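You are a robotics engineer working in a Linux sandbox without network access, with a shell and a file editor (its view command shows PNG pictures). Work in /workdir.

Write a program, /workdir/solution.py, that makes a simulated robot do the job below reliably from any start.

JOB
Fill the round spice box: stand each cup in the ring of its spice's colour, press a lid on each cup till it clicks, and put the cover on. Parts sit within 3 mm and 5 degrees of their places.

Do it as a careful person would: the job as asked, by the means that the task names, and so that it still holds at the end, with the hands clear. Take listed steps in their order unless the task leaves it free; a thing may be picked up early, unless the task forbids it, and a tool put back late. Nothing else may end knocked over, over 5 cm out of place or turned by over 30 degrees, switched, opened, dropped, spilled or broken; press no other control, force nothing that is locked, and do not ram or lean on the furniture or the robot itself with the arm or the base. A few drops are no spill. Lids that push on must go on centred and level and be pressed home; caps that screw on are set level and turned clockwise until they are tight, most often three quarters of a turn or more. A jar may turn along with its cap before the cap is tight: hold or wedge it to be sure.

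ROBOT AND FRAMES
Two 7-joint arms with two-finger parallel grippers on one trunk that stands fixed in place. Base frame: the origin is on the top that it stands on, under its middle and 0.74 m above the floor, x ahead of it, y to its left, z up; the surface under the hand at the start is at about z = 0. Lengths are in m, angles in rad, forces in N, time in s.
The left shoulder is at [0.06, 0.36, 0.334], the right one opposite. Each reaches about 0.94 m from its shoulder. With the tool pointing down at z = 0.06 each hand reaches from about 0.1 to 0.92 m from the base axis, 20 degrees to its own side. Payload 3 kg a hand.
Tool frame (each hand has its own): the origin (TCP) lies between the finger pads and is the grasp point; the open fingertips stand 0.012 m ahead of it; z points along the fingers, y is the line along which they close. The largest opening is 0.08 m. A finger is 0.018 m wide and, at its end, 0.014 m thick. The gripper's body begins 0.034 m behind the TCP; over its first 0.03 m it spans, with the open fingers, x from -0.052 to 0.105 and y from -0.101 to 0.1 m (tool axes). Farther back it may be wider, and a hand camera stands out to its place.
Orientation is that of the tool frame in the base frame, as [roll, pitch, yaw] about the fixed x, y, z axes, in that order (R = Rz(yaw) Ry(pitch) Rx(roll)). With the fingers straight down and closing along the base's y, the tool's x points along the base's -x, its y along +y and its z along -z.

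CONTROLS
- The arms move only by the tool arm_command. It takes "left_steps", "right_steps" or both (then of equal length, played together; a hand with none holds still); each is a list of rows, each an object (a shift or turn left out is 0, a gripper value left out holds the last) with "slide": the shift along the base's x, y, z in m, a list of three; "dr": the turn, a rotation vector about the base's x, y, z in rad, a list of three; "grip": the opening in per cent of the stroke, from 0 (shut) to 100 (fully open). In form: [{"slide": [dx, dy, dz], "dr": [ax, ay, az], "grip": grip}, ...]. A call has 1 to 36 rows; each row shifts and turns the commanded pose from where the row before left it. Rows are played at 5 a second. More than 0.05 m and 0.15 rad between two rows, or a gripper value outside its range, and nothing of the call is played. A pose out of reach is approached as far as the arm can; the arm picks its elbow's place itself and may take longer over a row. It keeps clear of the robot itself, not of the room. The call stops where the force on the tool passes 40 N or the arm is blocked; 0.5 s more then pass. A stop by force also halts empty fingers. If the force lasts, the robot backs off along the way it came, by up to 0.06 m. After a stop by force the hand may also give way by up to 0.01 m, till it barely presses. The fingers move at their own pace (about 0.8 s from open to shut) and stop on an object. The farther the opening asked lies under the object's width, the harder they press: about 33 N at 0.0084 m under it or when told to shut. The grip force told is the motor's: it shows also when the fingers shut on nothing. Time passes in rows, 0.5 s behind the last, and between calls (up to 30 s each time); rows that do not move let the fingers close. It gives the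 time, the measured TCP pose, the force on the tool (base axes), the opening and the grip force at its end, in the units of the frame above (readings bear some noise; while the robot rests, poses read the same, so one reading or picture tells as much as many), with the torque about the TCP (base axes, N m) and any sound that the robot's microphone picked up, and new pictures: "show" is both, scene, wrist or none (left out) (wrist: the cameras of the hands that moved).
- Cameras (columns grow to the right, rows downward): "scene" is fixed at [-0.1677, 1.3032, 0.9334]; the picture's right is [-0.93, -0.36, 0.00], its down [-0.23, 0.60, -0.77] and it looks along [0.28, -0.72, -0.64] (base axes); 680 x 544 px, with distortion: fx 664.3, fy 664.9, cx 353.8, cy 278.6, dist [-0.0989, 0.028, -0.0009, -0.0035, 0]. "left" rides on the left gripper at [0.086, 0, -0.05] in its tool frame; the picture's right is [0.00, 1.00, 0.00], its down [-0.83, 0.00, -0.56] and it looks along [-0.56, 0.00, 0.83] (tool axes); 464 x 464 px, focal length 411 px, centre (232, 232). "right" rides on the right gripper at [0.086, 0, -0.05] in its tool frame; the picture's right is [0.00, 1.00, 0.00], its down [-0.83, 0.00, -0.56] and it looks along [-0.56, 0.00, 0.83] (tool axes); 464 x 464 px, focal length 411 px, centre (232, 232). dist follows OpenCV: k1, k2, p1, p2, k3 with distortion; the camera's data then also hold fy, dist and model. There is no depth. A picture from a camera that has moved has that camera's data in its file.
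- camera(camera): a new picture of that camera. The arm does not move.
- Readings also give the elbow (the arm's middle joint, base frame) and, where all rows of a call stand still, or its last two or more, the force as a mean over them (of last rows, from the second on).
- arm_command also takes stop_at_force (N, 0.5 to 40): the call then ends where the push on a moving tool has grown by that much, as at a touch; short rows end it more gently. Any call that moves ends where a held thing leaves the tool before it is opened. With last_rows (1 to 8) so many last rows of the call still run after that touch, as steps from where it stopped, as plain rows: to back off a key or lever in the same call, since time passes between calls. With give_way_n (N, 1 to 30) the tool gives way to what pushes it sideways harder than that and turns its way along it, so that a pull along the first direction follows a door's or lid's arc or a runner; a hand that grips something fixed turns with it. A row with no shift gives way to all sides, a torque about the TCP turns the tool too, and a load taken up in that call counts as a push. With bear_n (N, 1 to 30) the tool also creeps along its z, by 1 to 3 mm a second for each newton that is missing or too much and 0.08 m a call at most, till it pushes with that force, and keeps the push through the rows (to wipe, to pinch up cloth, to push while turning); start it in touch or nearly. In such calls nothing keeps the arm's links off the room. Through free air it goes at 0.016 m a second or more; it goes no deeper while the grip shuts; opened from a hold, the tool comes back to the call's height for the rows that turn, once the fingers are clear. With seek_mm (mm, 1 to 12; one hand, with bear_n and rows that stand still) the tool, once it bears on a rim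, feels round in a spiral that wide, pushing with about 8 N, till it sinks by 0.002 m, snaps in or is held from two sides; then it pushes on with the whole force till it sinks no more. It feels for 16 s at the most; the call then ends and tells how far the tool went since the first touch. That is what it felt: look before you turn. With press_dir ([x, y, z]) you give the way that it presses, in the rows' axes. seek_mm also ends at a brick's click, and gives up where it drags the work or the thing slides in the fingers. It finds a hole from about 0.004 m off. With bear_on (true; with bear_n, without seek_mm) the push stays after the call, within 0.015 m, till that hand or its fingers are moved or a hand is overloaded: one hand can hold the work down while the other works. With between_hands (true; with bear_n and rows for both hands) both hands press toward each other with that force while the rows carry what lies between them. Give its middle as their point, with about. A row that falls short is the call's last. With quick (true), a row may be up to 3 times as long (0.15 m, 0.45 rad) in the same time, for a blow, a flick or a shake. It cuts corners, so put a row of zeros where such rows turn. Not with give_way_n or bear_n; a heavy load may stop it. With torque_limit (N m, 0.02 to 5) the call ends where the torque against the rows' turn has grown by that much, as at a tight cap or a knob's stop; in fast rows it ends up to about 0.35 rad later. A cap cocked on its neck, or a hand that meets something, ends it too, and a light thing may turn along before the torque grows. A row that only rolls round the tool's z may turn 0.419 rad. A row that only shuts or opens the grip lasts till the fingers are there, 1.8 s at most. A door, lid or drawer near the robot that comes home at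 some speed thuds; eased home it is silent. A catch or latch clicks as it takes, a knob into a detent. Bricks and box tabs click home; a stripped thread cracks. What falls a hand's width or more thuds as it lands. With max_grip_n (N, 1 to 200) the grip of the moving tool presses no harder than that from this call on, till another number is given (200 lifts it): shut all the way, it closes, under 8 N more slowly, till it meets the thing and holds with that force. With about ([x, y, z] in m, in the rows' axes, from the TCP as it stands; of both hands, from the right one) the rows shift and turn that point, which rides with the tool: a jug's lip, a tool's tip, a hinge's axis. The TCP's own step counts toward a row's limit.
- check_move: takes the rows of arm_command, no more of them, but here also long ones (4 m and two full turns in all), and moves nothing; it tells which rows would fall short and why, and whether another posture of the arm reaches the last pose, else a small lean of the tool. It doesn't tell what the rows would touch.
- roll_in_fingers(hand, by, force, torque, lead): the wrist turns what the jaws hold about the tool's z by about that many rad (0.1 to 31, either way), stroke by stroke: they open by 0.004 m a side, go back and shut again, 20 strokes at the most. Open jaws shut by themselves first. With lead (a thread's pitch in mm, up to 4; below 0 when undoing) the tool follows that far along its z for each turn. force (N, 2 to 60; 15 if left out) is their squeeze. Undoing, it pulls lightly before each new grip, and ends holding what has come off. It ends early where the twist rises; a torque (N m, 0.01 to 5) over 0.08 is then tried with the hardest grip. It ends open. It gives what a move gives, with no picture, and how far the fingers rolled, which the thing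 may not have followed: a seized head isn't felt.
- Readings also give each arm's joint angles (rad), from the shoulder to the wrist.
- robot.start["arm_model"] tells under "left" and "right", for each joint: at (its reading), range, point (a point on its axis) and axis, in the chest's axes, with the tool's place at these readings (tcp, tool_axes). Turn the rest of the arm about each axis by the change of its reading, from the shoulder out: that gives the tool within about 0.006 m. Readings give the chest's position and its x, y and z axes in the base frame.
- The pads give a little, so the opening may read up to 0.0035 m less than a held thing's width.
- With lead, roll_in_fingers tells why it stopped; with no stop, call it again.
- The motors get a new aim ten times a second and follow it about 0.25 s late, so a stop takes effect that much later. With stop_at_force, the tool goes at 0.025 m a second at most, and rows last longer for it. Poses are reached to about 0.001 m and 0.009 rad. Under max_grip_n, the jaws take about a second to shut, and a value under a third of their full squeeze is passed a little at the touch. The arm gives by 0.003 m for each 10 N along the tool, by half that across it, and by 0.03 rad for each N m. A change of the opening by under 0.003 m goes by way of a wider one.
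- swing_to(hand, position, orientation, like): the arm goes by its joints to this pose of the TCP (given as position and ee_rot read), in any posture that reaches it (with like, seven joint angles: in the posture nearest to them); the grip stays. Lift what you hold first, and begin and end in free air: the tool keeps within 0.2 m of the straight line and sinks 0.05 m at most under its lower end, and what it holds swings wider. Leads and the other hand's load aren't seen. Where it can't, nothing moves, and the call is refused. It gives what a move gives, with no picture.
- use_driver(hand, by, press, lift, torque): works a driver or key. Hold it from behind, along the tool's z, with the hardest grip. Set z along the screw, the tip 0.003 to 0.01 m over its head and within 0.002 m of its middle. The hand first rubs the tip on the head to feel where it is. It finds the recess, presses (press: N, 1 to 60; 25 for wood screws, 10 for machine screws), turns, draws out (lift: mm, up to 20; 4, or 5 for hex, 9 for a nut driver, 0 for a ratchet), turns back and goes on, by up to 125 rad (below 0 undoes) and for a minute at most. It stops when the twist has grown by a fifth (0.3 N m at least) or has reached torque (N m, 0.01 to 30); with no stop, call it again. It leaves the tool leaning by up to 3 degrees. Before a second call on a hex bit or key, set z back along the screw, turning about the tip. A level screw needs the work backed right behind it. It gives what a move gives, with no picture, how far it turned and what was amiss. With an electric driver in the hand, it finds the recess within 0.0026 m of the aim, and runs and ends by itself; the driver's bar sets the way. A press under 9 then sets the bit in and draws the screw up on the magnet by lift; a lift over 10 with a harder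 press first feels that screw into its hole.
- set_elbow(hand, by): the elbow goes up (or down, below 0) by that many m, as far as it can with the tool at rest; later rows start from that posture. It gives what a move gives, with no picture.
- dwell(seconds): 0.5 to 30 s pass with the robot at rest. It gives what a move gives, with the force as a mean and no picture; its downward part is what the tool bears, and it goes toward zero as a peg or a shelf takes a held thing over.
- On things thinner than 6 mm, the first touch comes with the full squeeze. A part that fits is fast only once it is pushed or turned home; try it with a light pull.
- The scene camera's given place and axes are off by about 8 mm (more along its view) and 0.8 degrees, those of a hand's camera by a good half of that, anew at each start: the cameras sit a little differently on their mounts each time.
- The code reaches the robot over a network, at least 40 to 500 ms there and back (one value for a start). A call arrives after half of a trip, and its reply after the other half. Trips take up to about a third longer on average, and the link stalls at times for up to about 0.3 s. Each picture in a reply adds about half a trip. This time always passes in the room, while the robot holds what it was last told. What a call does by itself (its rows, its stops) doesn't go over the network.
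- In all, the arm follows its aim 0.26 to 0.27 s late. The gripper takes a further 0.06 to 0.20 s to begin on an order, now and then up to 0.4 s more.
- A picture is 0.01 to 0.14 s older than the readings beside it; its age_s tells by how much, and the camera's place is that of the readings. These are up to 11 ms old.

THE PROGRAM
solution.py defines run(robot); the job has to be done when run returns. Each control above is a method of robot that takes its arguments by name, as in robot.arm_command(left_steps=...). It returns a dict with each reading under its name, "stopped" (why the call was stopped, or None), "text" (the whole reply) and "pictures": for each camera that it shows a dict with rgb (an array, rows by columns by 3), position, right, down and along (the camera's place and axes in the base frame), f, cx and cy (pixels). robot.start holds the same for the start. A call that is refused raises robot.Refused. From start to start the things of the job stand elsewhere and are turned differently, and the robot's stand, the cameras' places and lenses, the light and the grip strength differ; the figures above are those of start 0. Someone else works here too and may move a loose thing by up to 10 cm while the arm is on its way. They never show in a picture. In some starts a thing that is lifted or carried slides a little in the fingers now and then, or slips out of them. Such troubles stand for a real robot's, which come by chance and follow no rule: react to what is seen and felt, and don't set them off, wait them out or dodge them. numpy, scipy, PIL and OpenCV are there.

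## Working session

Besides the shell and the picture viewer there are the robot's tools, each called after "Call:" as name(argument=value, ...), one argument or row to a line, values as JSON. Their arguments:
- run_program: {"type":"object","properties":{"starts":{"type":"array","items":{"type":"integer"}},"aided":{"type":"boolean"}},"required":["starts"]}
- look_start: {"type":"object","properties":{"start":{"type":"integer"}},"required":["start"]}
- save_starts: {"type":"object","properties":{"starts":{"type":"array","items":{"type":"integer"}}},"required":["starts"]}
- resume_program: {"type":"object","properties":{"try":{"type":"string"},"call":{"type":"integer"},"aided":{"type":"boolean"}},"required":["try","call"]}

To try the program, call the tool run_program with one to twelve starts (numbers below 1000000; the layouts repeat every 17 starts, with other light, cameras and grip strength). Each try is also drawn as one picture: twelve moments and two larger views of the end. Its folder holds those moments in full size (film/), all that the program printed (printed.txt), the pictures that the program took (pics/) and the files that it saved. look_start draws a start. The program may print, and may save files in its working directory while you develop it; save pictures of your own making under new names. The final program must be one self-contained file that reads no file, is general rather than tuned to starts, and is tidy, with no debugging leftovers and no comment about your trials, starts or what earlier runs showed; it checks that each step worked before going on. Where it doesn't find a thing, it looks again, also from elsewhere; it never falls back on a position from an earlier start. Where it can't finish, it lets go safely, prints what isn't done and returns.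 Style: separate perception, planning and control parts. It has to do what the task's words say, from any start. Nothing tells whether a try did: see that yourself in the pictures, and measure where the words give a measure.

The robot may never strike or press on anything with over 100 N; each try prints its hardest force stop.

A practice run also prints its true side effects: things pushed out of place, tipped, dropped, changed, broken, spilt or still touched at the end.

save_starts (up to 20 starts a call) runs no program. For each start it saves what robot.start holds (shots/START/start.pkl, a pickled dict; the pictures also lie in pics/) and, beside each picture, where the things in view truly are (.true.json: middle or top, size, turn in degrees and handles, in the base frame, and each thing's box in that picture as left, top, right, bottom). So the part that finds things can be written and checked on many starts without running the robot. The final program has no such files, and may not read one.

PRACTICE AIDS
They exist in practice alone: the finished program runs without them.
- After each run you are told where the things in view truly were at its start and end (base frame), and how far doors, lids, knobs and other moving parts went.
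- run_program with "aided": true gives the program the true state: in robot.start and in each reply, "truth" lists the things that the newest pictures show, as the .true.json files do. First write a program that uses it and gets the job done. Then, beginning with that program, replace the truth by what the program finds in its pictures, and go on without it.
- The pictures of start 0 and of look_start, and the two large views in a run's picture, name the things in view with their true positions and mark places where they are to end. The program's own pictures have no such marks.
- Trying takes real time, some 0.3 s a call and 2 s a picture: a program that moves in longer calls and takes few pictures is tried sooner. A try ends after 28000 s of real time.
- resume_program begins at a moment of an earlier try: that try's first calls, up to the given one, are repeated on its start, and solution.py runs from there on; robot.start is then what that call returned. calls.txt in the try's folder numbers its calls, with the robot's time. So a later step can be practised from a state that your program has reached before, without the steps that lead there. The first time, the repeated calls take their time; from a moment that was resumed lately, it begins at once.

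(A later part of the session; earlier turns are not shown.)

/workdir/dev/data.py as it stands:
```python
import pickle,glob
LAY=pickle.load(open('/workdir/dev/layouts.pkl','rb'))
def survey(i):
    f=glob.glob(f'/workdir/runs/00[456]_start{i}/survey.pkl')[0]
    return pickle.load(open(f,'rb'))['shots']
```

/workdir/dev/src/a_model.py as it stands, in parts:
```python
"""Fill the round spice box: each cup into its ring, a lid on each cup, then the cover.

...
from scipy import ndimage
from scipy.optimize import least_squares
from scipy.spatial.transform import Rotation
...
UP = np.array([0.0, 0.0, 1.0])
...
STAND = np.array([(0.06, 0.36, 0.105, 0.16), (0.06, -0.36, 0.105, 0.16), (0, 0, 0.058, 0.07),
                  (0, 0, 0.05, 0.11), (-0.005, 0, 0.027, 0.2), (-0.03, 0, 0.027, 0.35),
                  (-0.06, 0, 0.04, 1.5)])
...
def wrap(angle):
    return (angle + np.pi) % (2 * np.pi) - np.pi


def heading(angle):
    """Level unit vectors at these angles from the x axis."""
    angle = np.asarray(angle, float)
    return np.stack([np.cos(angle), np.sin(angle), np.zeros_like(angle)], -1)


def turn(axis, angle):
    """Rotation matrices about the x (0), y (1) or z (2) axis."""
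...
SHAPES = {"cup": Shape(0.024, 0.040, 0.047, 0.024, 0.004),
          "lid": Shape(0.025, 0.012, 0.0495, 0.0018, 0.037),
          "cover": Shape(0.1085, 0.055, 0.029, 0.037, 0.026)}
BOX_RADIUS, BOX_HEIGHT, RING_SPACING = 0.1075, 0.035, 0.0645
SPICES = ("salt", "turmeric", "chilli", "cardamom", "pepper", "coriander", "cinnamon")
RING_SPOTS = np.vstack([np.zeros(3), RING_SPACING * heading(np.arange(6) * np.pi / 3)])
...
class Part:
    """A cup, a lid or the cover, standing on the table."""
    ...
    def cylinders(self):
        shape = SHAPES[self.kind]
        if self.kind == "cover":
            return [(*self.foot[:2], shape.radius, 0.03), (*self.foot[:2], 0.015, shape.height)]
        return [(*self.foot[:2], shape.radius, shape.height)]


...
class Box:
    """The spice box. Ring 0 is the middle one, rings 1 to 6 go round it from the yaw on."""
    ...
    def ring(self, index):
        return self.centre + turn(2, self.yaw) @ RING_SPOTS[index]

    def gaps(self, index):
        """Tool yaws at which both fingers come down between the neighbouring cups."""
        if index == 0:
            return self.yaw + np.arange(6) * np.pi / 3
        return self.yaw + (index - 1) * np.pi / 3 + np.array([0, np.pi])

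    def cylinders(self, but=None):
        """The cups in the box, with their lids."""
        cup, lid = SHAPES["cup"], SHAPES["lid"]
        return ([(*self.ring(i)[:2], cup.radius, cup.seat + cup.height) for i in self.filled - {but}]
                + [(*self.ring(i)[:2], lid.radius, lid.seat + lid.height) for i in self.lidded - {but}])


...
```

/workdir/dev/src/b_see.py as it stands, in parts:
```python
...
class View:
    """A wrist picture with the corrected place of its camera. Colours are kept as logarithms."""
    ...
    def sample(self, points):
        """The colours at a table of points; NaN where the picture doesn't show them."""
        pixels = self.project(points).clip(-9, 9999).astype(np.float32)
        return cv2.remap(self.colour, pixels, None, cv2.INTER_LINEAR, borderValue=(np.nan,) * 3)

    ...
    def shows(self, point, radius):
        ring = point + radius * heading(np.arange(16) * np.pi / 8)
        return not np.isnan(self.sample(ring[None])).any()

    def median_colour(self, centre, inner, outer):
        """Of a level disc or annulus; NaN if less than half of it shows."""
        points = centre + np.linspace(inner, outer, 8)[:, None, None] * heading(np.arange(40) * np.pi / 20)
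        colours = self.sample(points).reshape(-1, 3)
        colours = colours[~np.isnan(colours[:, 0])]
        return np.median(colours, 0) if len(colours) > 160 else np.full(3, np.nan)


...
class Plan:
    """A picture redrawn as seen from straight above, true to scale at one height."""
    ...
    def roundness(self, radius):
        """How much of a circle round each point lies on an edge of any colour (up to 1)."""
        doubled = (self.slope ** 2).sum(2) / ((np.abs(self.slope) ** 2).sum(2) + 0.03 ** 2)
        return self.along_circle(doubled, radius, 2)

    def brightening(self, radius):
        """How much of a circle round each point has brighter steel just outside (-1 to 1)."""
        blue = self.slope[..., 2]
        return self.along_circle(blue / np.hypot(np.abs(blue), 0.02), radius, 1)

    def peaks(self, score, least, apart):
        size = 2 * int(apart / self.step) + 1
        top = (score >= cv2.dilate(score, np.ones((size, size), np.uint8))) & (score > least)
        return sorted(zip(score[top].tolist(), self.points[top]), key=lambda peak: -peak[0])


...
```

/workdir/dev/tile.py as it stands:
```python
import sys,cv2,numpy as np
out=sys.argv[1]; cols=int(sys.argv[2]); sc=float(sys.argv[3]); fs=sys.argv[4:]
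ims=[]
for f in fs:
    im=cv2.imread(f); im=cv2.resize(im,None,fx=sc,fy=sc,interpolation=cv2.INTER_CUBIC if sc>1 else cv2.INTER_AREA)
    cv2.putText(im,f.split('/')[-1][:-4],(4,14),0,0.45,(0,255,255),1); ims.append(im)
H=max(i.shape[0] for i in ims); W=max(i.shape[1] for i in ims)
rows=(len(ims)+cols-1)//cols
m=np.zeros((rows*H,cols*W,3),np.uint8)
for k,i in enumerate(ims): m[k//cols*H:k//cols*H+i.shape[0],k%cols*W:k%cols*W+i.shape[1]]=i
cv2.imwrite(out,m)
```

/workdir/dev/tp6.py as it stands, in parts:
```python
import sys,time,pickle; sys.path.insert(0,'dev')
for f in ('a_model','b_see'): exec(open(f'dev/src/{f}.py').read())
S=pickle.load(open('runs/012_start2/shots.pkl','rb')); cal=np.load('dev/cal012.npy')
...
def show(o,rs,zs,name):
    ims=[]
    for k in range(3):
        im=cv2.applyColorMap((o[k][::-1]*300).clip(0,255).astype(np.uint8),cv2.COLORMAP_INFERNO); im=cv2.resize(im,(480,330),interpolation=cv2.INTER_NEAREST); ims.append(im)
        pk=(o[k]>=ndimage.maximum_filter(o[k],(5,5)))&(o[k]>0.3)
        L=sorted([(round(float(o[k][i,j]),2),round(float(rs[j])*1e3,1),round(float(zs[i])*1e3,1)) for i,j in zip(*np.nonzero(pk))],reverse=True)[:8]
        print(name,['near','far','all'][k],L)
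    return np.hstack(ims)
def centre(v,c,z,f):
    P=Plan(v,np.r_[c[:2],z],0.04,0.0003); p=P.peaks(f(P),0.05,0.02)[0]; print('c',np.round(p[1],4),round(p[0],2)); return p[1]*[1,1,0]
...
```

View /workdir/dev/a.png

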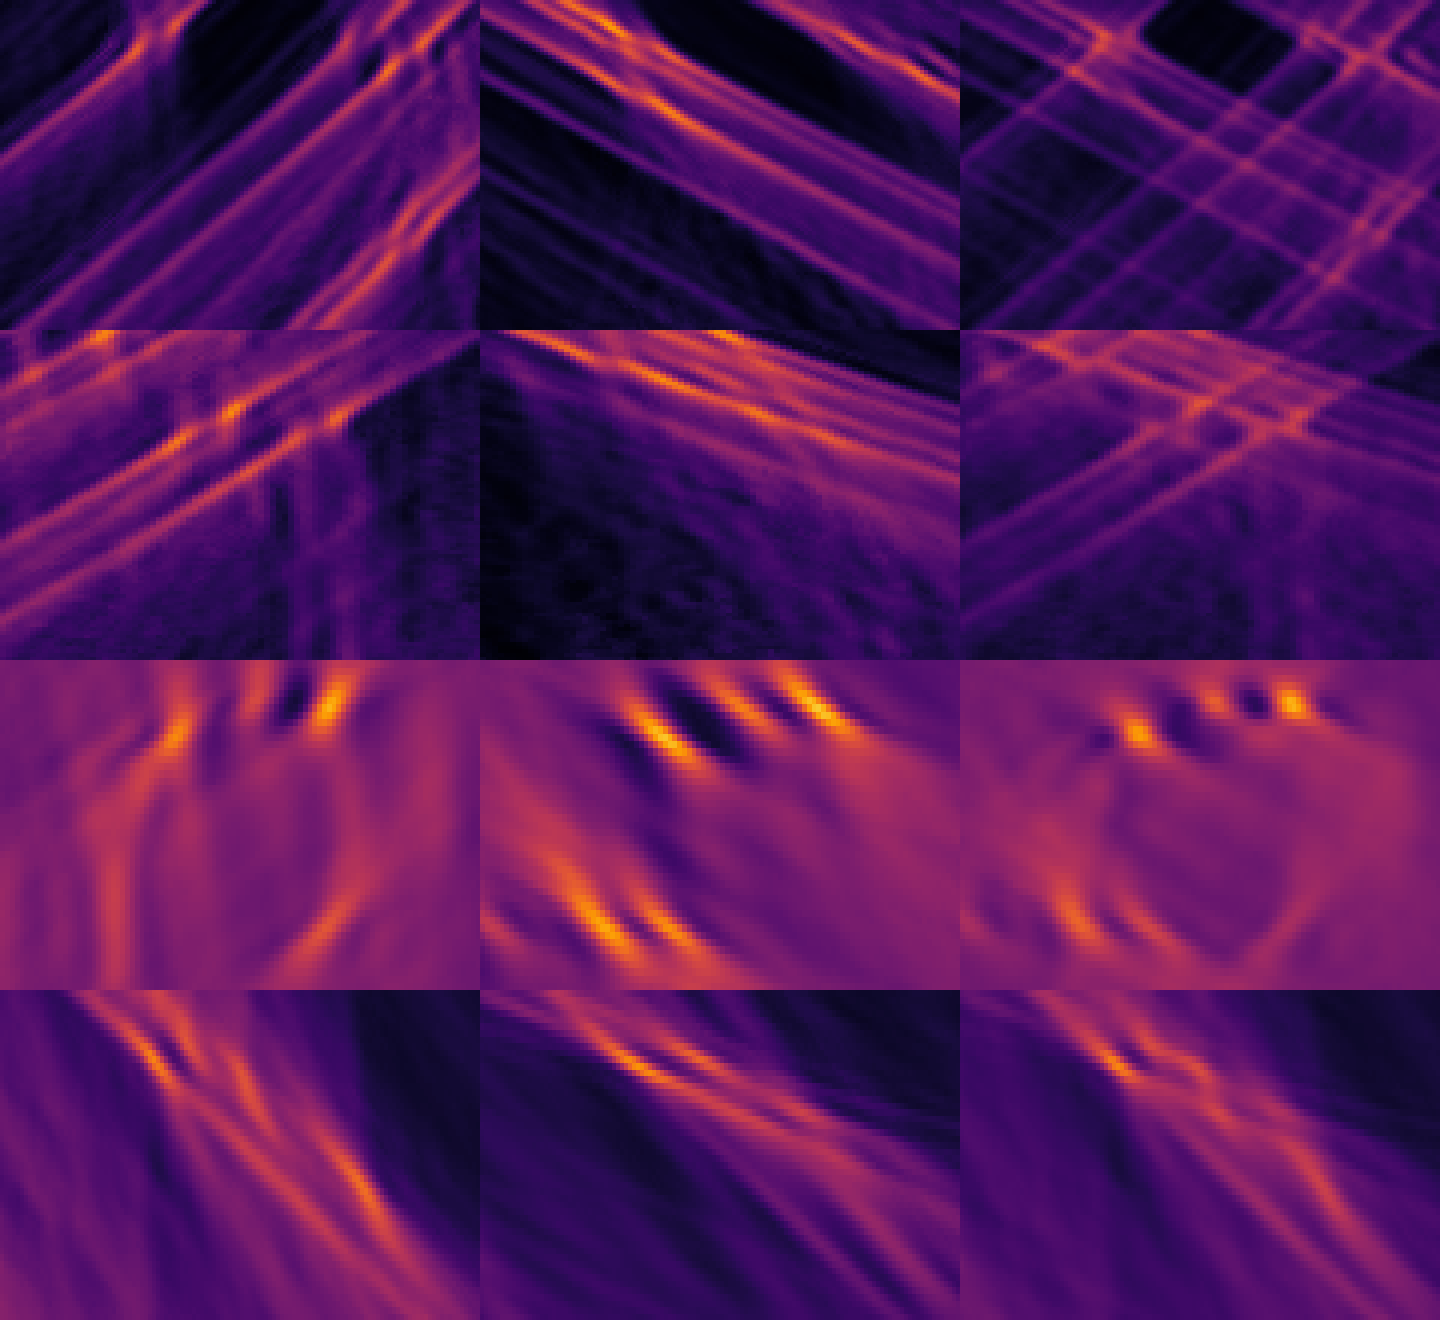

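```bash
cd /workdir; sed -i 's/0.1075, 0.035, 0.0645/0.1075, 0.035, 0.0637/' dev/src/a_model.py
cat > dev/src/c_find.py <<'EOF'


# Log red/green, log blue/green and log green of each spice, against those of the bare table.
SPICE_TINTS = {"salt": (-0.18, 0.24, 0.79), "turmeric": (0.12, -0.91, 0.40), "chilli": (0.77, 0.13, -0.44),
               "cardamom": (-0.33, -0.33, 0.16), "pepper": (-0.14, 0.26, -0.71),
               "coriander": (-0.03, -0.08, 0.28), "cinnamon": (0.25, 0.0, -0.28)}
TINT_TABLE = np.array([SPICE_TINTS[spice] for spice in SPICES])
TINT_WEIGHT = np.array([1.0, 0.8, 0.3])


def tint(colour):
    return np.stack([colour[..., 0] - colour[..., 1], colour[..., 2] - colour[..., 1], colour[..., 1]], -1)


def table_tint(view, foot):
    """The tint of the wood round a spot; None if the spot isn't on the table."""
    points = foot + np.linspace(0.034, 0.06, 8)[:, None, None] * heading(np.arange(40) * np.pi / 20)
    tints = tint(view.sample(points)).reshape(-1, 3)
    wood = (np.abs(tints[:, 0] - 0.22) < 0.12) & (np.abs(tints[:, 1] + 0.38) < 0.2)
    return np.median(tints[wood], 0) if wood.mean() > 0.2 else None


def spice_in(view, foot):
    """The spice in a cup that stands on the table; None if the colour is that of none."""
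    table = table_tint(view, foot)
    if table is None:
        return None
    colour = tint(view.median_colour(foot + 0.038 * UP, 0.003, 0.014)) - table
    misfit = np.linalg.norm((TINT_TABLE - colour) * TINT_WEIGHT, axis=1) / (1 + np.abs(TINT_TABLE[:, :2]).sum(1))
    return SPICES[misfit.argmin()] if misfit.min() < 0.09 else None


def lid_score(plan):
    return 0.6 * plan.brightening(0.0178) - 0.4 * plan.brightening(0.0248)


def find_parts(view, centre, half):
    """The cups, lids and cover that a picture shows round a spot of the table, with their scores."""
    def plan(height):
        return Plan(view, np.r_[centre[:2], height], half, 0.0012)

    def is_free(foot):
        return all(np.linalg.norm(foot - part.foot) > SHAPES[part.kind].radius + 0.012 for _, part in found)

    found, level = [], np.array([1, 1, 0])
    top, knob = plan(0.028), plan(SHAPES["cover"].height)
    score = 0.4 * top.brightening(0.091) + 0.3 * top.roundness(0.107) + 0.3 * knob.roundness(0.0145)
    for score, point in top.peaks(score, 0.42, 0.05):
        rim, middle = view.median_colour(point, 0.095, 0.102), view.median_colour(point * level + 0.055 * UP, 0, 0.009)
        if middle[1] < rim[1] - 0.4:
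            found.append((score, Part("cover", point * level)))
    top = plan(SHAPES["lid"].height)
    for score, point in top.peaks(lid_score(top), 0.58, 0.02):
        if is_free(point * level) and table_tint(view, point * level) is not None and not spice_in(view, point * level):
            found.append((score, Part("lid", point * level)))
    top = plan(SHAPES["cup"].height)
    for score, point in top.peaks(top.roundness(0.0215), 0.42, 0.012):
        spice = is_free(point * level) and spice_in(view, point * level)
        if spice:
            found.append((score, Part("cup", point * level, spice)))
    return found


def ring_tints(view, box):
    """The tint of the label or the spice in each ring, against their mean."""
    tints = np.array([tint(view.median_colour(box.ring(i) + (0.042 if i in box.filled else 0.0055) * UP, 0.002, 0.012))
                      for i in range(7)])
    return tints, ~np.isnan(tints[:, 0])


def colour_misfit(tints, spices):
    """How badly these tints suit these spices, whatever the light."""
    difference = (tints - TINT_TABLE[[SPICES.index(spice) for spice in spices]]) * TINT_WEIGHT
    return np.linalg.norm(difference - np.median(difference, 0), axis=1).mean()


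def find_box(view, box, centre, half):
    """The rough place of the box with its present contents, and a score; None if it doesn't show."""
    maps = {}
    for state, height in (("empty", 0.0165), ("cup", 0.044), ("lid", 0.049)):
        if any(box.state(i) == state for i in range(7)):
            plan = Plan(view, np.r_[centre[:2], height], half, 0.0012)
            maps[state] = (lid_score(plan) if state == "lid" else plan.roundness(0.0218) if state == "cup"
                           else (plan.roundness(0.0247) + plan.roundness(0.0279)) / 2)
    yaws = np.radians(np.arange(0, 360, 1.5))
    spots = np.einsum("yij,kj->yki", turn(2, yaws), RING_SPOTS)
    guesses = [(point - spots[:, i]) * [1, 1, 0] for state in maps for _, point in plan.peaks(maps[state], 0.4, 0.02)[:12]
               for i in range(7) if box.state(i) == state]
    if not guesses:
        return None
    guesses = np.array(guesses)
    cells = (guesses[:, :, None] + spots - plan.points[0, 0]) / plan.step
    scores = sum(ndimage.map_coordinates(cv2.dilate(maps[box.state(i)], np.ones((2, 2), np.uint8)),
                                         [cells[..., i, 1], cells[..., i, 0]], order=1).clip(0.2) - 0.2 for i in range(7))
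    best = None
    for flat in np.argsort(-scores, axis=None)[:150]:
        guess, yaw = np.unravel_index(flat, scores.shape)
        if scores[guess, yaw] < max(1.1, scores.max() - 0.6):
            break
        found = replace(box, centre=guesses[guess, yaw], yaw=yaws[yaw])
        tints, seen = ring_tints(view, found)
        if seen.sum() >= (3 if box.spices else 7):
            if not box.spices:
                cost = np.linalg.norm(((tints - tints.mean(0))[:, None] - TINT_TABLE + TINT_TABLE.mean(0)) * TINT_WEIGHT, axis=2)
                found.spices = tuple(SPICES[i] for i in linear_sum_assignment(cost)[1])
            misfit = colour_misfit(tints[seen], np.array(found.spices)[seen])
            if misfit < 0.22 and (best is None or scores[guess, yaw] - 8 * misfit > best[0]):
                best = scores[guess, yaw] - 8 * misfit, found
    return best


MAP_CELL = 0.01
MAP_CORNER = np.array([-0.3, -1.1, 0.0])
MAP_SHAPE = (130, 230, 45)
CLUTTER_HEIGHT, TALL_HEIGHT, TALL_FROM, NEXT_TABLE_HEIGHT = 0.15, 0.28, 0.63, 0.03


def map_points(split=1):
    cells = (np.indices((MAP_SHAPE[0] * split, MAP_SHAPE[1] * split, 1))[..., 0].transpose(1, 2, 0)
             - (split - 1) / 2 * np.array([1, 1, 0]))
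    return MAP_CORNER + cells * MAP_CELL / split


def clutter_heights(views, known):
    """A height for each cell of the map, from where the pictures show neither wood nor a known cylinder."""
    points = map_points(2)
    wood, other, accounted = np.zeros((3,) + points.shape[:2])
    middle = (np.abs(points[..., 0] - 0.25) < 0.22) & (np.abs(points[..., 1]) < 0.36)
    tints = [tint(cv2.blur(view.sample(points), (2, 2)))[..., :2] for view in views]
    for view, tints_here in zip(views, tints):
        usual = np.nanmedian(np.vstack([t[middle] for v, t in zip(views, tints) if v.hand == view.hand]), 0)
        alike = (np.abs(tints_here - usual) < (0.05, 0.1)).all(2)
        off = tints_here - (np.median(tints_here[alike], 0) if alike.sum() > 500 else usual)
        is_wood = (np.abs(off[..., 0] + 0.004) < 0.045) & (np.abs(off[..., 1] + 0.045) < 0.115)
        hidden = np.zeros_like(is_wood)
        for x, y, radius, top in known:
            for z in np.linspace(0, min(top, 0.3), 5):
                passing = view.position + (points - view.position) * (1 - z / view.position[2])
                hidden |= np.hypot(passing[..., 0] - x, passing[..., 1] - y) < radius + 0.014
        wood += is_wood
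        other += ~is_wood & ~hidden & ~np.isnan(off[..., 0])
    bare = ndimage.binary_opening(wood > other, iterations=2)
    labels, _ = ndimage.label(bare)
    table = np.zeros(bare.shape, np.uint8)
    largest = labels == np.bincount(labels[bare]).argmax()
    cv2.fillConvexPoly(table, cv2.convexHull(np.argwhere(largest)[:, ::-1].astype(np.int32)), 1)
    taken = (other > 0) & (other >= wood) & ndimage.binary_erosion(table, iterations=4)
    taken = ndimage.binary_opening(ndimage.binary_closing(taken, iterations=2), iterations=1)
    depth = points[..., 0]
    heights = np.where(taken, np.interp(depth, (TALL_FROM - 0.08, TALL_FROM), (CLUTTER_HEIGHT, TALL_HEIGHT)), 0)
    heights[~ndimage.binary_dilation(table, iterations=8) & (depth > 0.1)] = NEXT_TABLE_HEIGHT
    heights[depth > TALL_FROM] = TALL_HEIGHT
    return heights.reshape(MAP_SHAPE[0], 2, MAP_SHAPE[1], 2).max((1, 3))
EOF
python3 - <<'EOF'
s=open('/workdir/dev/src/a_model.py').read()
s=s.replace("from scipy.optimize import least_squares","from scipy.optimize import linear_sum_assignment")
s=s.replace('''    def gaps(self, index):''','''    def state(self, index):
        return "lid" if index in self.lidded else "cup" if index in self.filled else "empty"

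    def gaps(self, index):''')
open('/workdir/dev/src/a_model.py','w').write(s)
EOF
cat > dev/tp7.py <<'EOF'
import sys,time,pickle; sys.path.insert(0,'dev')
for f in ('a_model','b_see','c_find'): exec(open(f'dev/src/{f}.py').read())
from data import *
np.set_printoptions(precision=3,suppress=True,linewidth=200)
ims=[]; H={}
for i in range(int(sys.argv[1]),17,2):
    t0=time.time()
    V=[View(s['hand'],s['pic'],0.08,np.zeros(6)) for s in survey(i)]; T=LAY[i]
    boxes=[b for v in V if (b:=find_box(v,Box(np.zeros(3),0),v.aim(),0.42))]
    sc,box=max(boxes,key=lambda b:b[0]); tb=[t for t in T if t['name']=='round spice box'][0]
    parts=[]
    for s,p in sorted([f for v in V for f in find_parts(v,v.aim(),0.42)],key=lambda f:-f[0]):
        if np.linalg.norm(p.foot-box.centre)<BOX_RADIUS: continue
        m=[q for q in parts if q[1].name==p.name and np.linalg.norm(q[1].foot-p.foot)<0.025]
        if m: m[0][2]+=1
        else: parts.append([s,p,1])
    used=set(); msg=[]
    for s,p,n in parts:
        nm={'cover':'box cover','lid':'cup lid'}.get(p.name,p.name)
        j=[j for j,t in enumerate(T) if t['name']==nm and np.linalg.norm(p.foot[:2]-t['centre'][:2])<0.015]
        if j: used.update(j)
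        else: msg.append(('FP',p.name,round(s,2),n,p.foot))
    msg+=[('miss',t['name'],t['centre']) for j,t in enumerate(T) if j not in used and ('cup' in t['name'] or 'cover' in t['name'])]
    k=box.spices.index('cardamom')
    print(i,len(boxes),np.round([b[0] for b in boxes],1),(box.centre[:2]-tb['centre'][:2]),round(np.degrees(wrap(box.yaw+(k-1)*np.pi/3-np.radians(tb['yaw']))),1),msg,round(time.time()-t0))
    h=clutter_heights(V,[c for _,p,_ in parts for c in p.cylinders()]+[(*box.centre[:2],BOX_RADIUS,BOX_HEIGHT)]+list(STAND)); H[i]=h
    im=cv2.cvtColor(cv2.resize((h*900).clip(0,255).astype(np.uint8),None,fx=2,fy=2,interpolation=0),cv2.COLOR_GRAY2BGR)
    for t in T:
        c=((np.array(t['centre'])-MAP_CORNER)/0.005).astype(int)
        if t['name']!='leaflet': cv2.circle(im,(int(c[1]),int(c[0])),max(1,int(t['size'][0]/0.01)),(0,255,0) if 'cup' in t['name'] or 'box' in t['name'] else (0,0,255),1)
    cv2.putText(im,str(i),(5,60),0,0.7,(0,255,255),1); cv2.imwrite(f'dev/h{i:02d}.png',im[40:210])
pickle.dump(H,open(f'dev/heights{sys.argv[1]}.pkl','wb'))
EOF
export OMP_NUM_THREADS=1 OPENBLAS_NUM_THREADS=1; python3 dev/tp7.py 0 > /tmp/o0 2>&1 & python3 dev/tp7.py 1 > /tmp/o1 2>&1; wait; cat /tmp/o0 /tmp/o1; python3 dev/tile.py dev/a.png 3 1 dev/h??.png
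```

```text
numpy/lib/_nanfunctions_impl.py:1216: RuntimeWarning: All-NaN slice encountered
  return fnb._ureduce(a, func=_nanmedian, keepdims=keepdims,
0 3 [3.8 3.6 2.4] [ 0.004 -0.003] 0.0 [('FP', 'salt cup', 0.43, 1, array([0.58 , 0.476, 0.   ]))] 14
Traceback (most recent call last):
  File "/workdir/dev/tp7.py", line 26, in <module>
    h=clutter_heights(V,[c for _,p,_ in parts for c in p.cylinders()]+[(*box.centre[:2],BOX_RADIUS,BOX_HEIGHT)]+list(STAND)); H[i]=h
  File "<string>", line 145, in clutter_heights
ValueError: attempt to get argmax of an empty sequence
numpy/lib/_nanfunctions_impl.py:1216: RuntimeWarning: All-NaN slice encountered
  return fnb._ureduce(a, func=_nanmedian, keepdims=keepdims,
1 3 [3.6 2.3 3.2] [-0.001 -0.001] 2.0 [('FP', 'pepper cup', 0.9, 2, array([0.241, 0.385, 0.   ])), ('FP', 'pepper cup', 0.9, 3, array([0.32 , 0.478, 0.   ])), ('FP', 'pepper cup', 0.88, 2, array([0.125, 0.075, 0.   ])), ('FP', 'pepper cup', 0.87, 2, array([0.257, 0.286, 0.   ])), ('FP', 'pepper cup', 0.76, 1, array([0.245, 0.358, 0.   ])), ('FP', 'lid', 0.6, 1, array([ 0.232, -0.365,  0.   ]))] 15
Traceback (most recent call last):
  File "/workdir/dev/tp7.py", line 26, in <module>
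    h=clutter_heights(V,[c for _,p,_ in parts for c in p.cylinders()]+[(*box.centre[:2],BOX_RADIUS,BOX_HEIGHT)]+list(STAND)); H[i]=h
  File "<string>", line 145, in clutter_heights
ValueError: attempt to get argmax of an empty sequence[ WARN:0@0.019] global loadsave.cpp:275 findDecoder imread_('dev/h??.png'): can't open/read file: check file path/integrity
Traceback (most recent call last):
  File "/workdir/dev/tile.py", line 5, in <module>
    im=cv2.imread(f); im=cv2.resize(im,None,fx=sc,fy=sc,interpolation=cv2.INTER_CUBIC if sc>1 else cv2.INTER_AREA)
                         ~~~~~~~~~~^^^^^^^^^^^^^^^^^^^^^^^^^^^^^^^^^^^^^^^^^^^^^^^^^^^^^^^^^^^^^^^^^^^^^^^^^^^^^^^
cv2.error: OpenCV(4.12.0) /io/opencv/modules/imgproc/src/resize.cpp:4208: error: (-215:Assertion failed) !ssize.empty() in function 'resize'
```

View /workdir/dev/a.png

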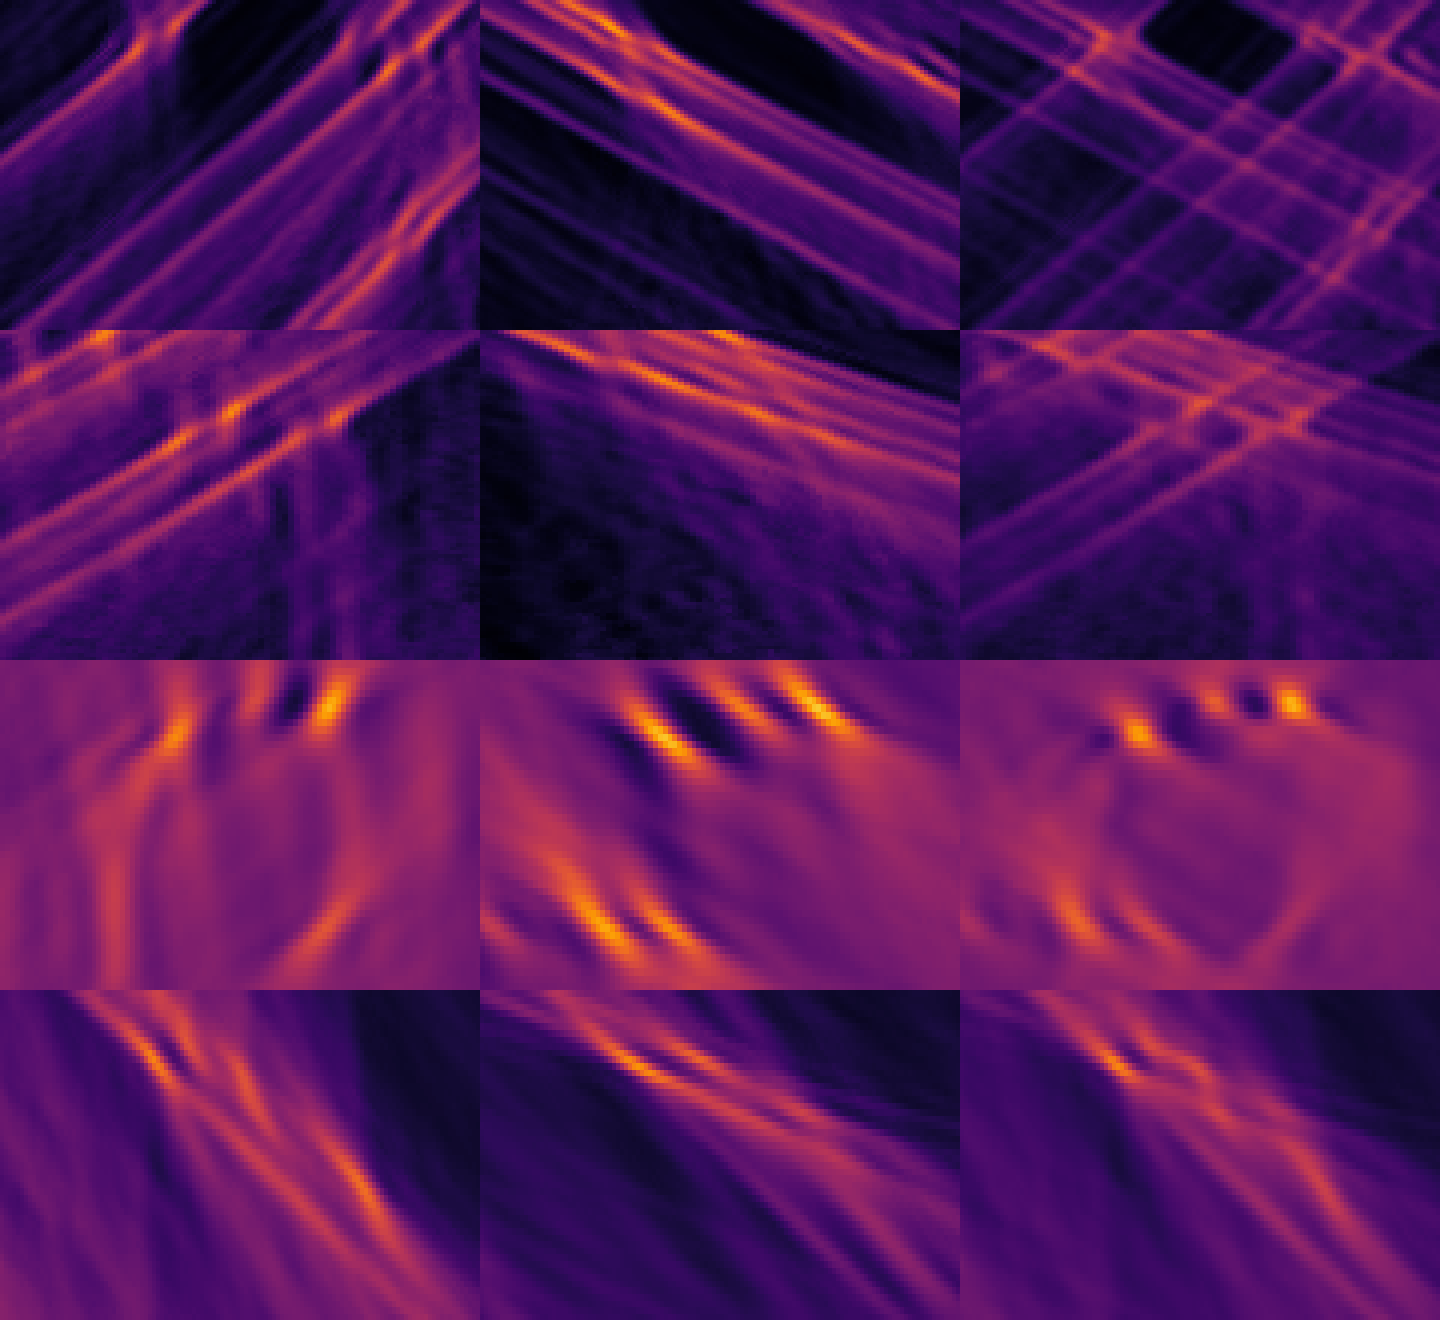

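```bash
cd /workdir; python3 - <<'EOF'
s=open('/workdir/dev/src/c_find.py').read()
s=s.replace("tint(cv2.blur(view.sample(points), (2, 2)))","tint(cv2.GaussianBlur(view.sample(points), (3, 3), 0.6))")
s=s.replace("wood, other, accounted = np.zeros((3,)","wood, other = np.zeros((2,)")
s=s.replace('''        if is_free(point * level) and table_tint(view, point * level) is not None and not spice_in(view, point * level):
''','''        if is_free(point * level) and looks_like_lid(view, point * level):
''')
s=s.replace('''def lid_score(plan):''','''def looks_like_lid(view, foot):
    """A band of steel round a window through which the table shows."""
    table, top = table_tint(view, foot), foot + SHAPES["lid"].height * UP
    if table is None:
        return False
    band, window = (tint(view.median_colour(top, *radii)) - table for radii in ((0.0195, 0.023), (0.003, 0.015)))
    return band[0] < -0.06 and band[1] > 0.08 and band[2] > -0.4 and window[0] < 0.02 and window[1] > 0


def lid_score(plan):''')
open('/workdir/dev/src/c_find.py','w').write(s)
EOF
export OMP_NUM_THREADS=1 OPENBLAS_NUM_THREADS=1; python3 dev/tp7.py 0 > /tmp/o0 2>&1 & python3 dev/tp7.py 1 > /tmp/o1 2>&1; wait; cat /tmp/o0 /tmp/o1; python3 dev/tile.py dev/b.png 3 1 dev/h??.png
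```

```text
0 3 [3.8 3.6 2.4] [ 0.004 -0.003] 0.0 [('FP', 'salt cup', 0.43, 1, array([0.58 , 0.476, 0.   ]))] 14
2 3 [3.9 4.1 3.9] [-0.001  0.001] 0.5 [] 14
4 2 [3.7 3.2] [-0.002  0.005] 2.0 [('FP', 'salt cup', 0.45, 1, array([0.603, 0.284, 0.   ])), ('FP', 'coriander cup', 0.42, 1, array([0.59, 0.11, 0.  ]))] 13
6 3 [4.1 3.6 3.7] [-0.003  0.001] -0.5 [('FP', 'coriander cup', 0.44, 1, array([ 0.591, -0.228,  0.   ]))] 14
8 3 [3.8 3.6 3.5] [-0.002  0.003] 0.0 [('FP', 'coriander cup', 0.51, 1, array([ 0.592, -0.197,  0.   ]))] 14
10 3 [2.6 3.2 3.6] [-0.006  0.003] 0.0 [] 14
12 2 [4.4 4.4] [-0.004  0.001] -0.5 [('FP', 'coriander cup', 0.46, 1, array([ 0.552, -0.112,  0.   ]))] 14
14 3 [2.7 3.5 3.3] [0.    0.003] 0.0 [('FP', 'salt cup', 0.46, 1, array([0.6  , 0.329, 0.   ])), ('FP', 'cinnamon cup', 0.43, 1, array([ 0.241, -0.801,  0.   ]))] 14
16 3 [2.7 3.  3.4] [0.    0.002] 1.0 [('FP', 'cardamom cup', 0.45, 1, array([ 0.285, -0.715,  0.   ])), ('FP', 'coriander cup', 0.43, 1, array([ 0.594, -0.147,  0.   ]))] 15
1 3 [3.6 2.3 3.2] [-0.001 -0.001] 2.0 [] 14
3 4 [4.2 3.8 4.  3.8] [-0.001 -0.   ] 0.0 [('FP', 'coriander cup', 0.52, 1, array([0.591, 0.197, 0.   ])), ('FP', 'cardamom cup', 0.45, 2, array([ 0.277, -0.416,  0.   ])), ('FP', 'salt cup', 0.44, 1, array([0.061, 0.448, 0.   ]))] 14
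5 5 [4.  3.8 3.7 0.7 3.8] [-0.008 -0.   ] 0.0 [('FP', 'coriander cup', 0.48, 1, array([ 0.253, -0.516,  0.   ])), ('FP', 'salt cup', 0.46, 1, array([0.595, 0.465, 0.   ]))] 13
7 5 [2.2 3.4 3.  3.  3.2] [ 0.007 -0.   ] 1.0 [('FP', 'coriander cup', 0.53, 1, array([0.591, 0.224, 0.   ])), ('FP', 'salt cup', 0.44, 1, array([0.606, 0.481, 0.   ]))] 15
9 5 [2.6 3.2 3.5 3.5 3. ] [ 0.002 -0.002] 2.0 [('FP', 'coriander cup', 0.45, 1, array([0.589, 0.147, 0.   ])), ('FP', 'salt cup', 0.43, 1, array([0.598, 0.321, 0.   ])), ('FP', 'coriander cup', 0.42, 1, array([ 0.261, -0.614,  0.   ]))] 14
11 3 [4.1 3.8 3.2] [-0.004  0.005] -1.5 [('FP', 'coriander cup', 0.72, 1, array([ 0.449, -0.498,  0.   ])), ('FP', 'coriander cup', 0.71, 1, array([ 0.439, -0.521,  0.   ])), ('FP', 'salt cup', 0.45, 1, array([0.573, 0.18 , 0.   ]))] 14
13 5 [3.7 3.2 3.8 0.6 3.7] [ 0.005 -0.005] 2.5 [('FP', 'salt cup', 0.47, 1, array([0.583, 0.587, 0.   ])), ('FP', 'cinnamon cup', 0.43, 1, array([ 0.251, -0.585,  0.   ]))] 14
15 3 [3.8 3.2 3.3] [-0.     0.006] 0.5 [('FP', 'coriander cup', 0.44, 1, array([ 0.578, -0.185,  0.   ]))] 15
```

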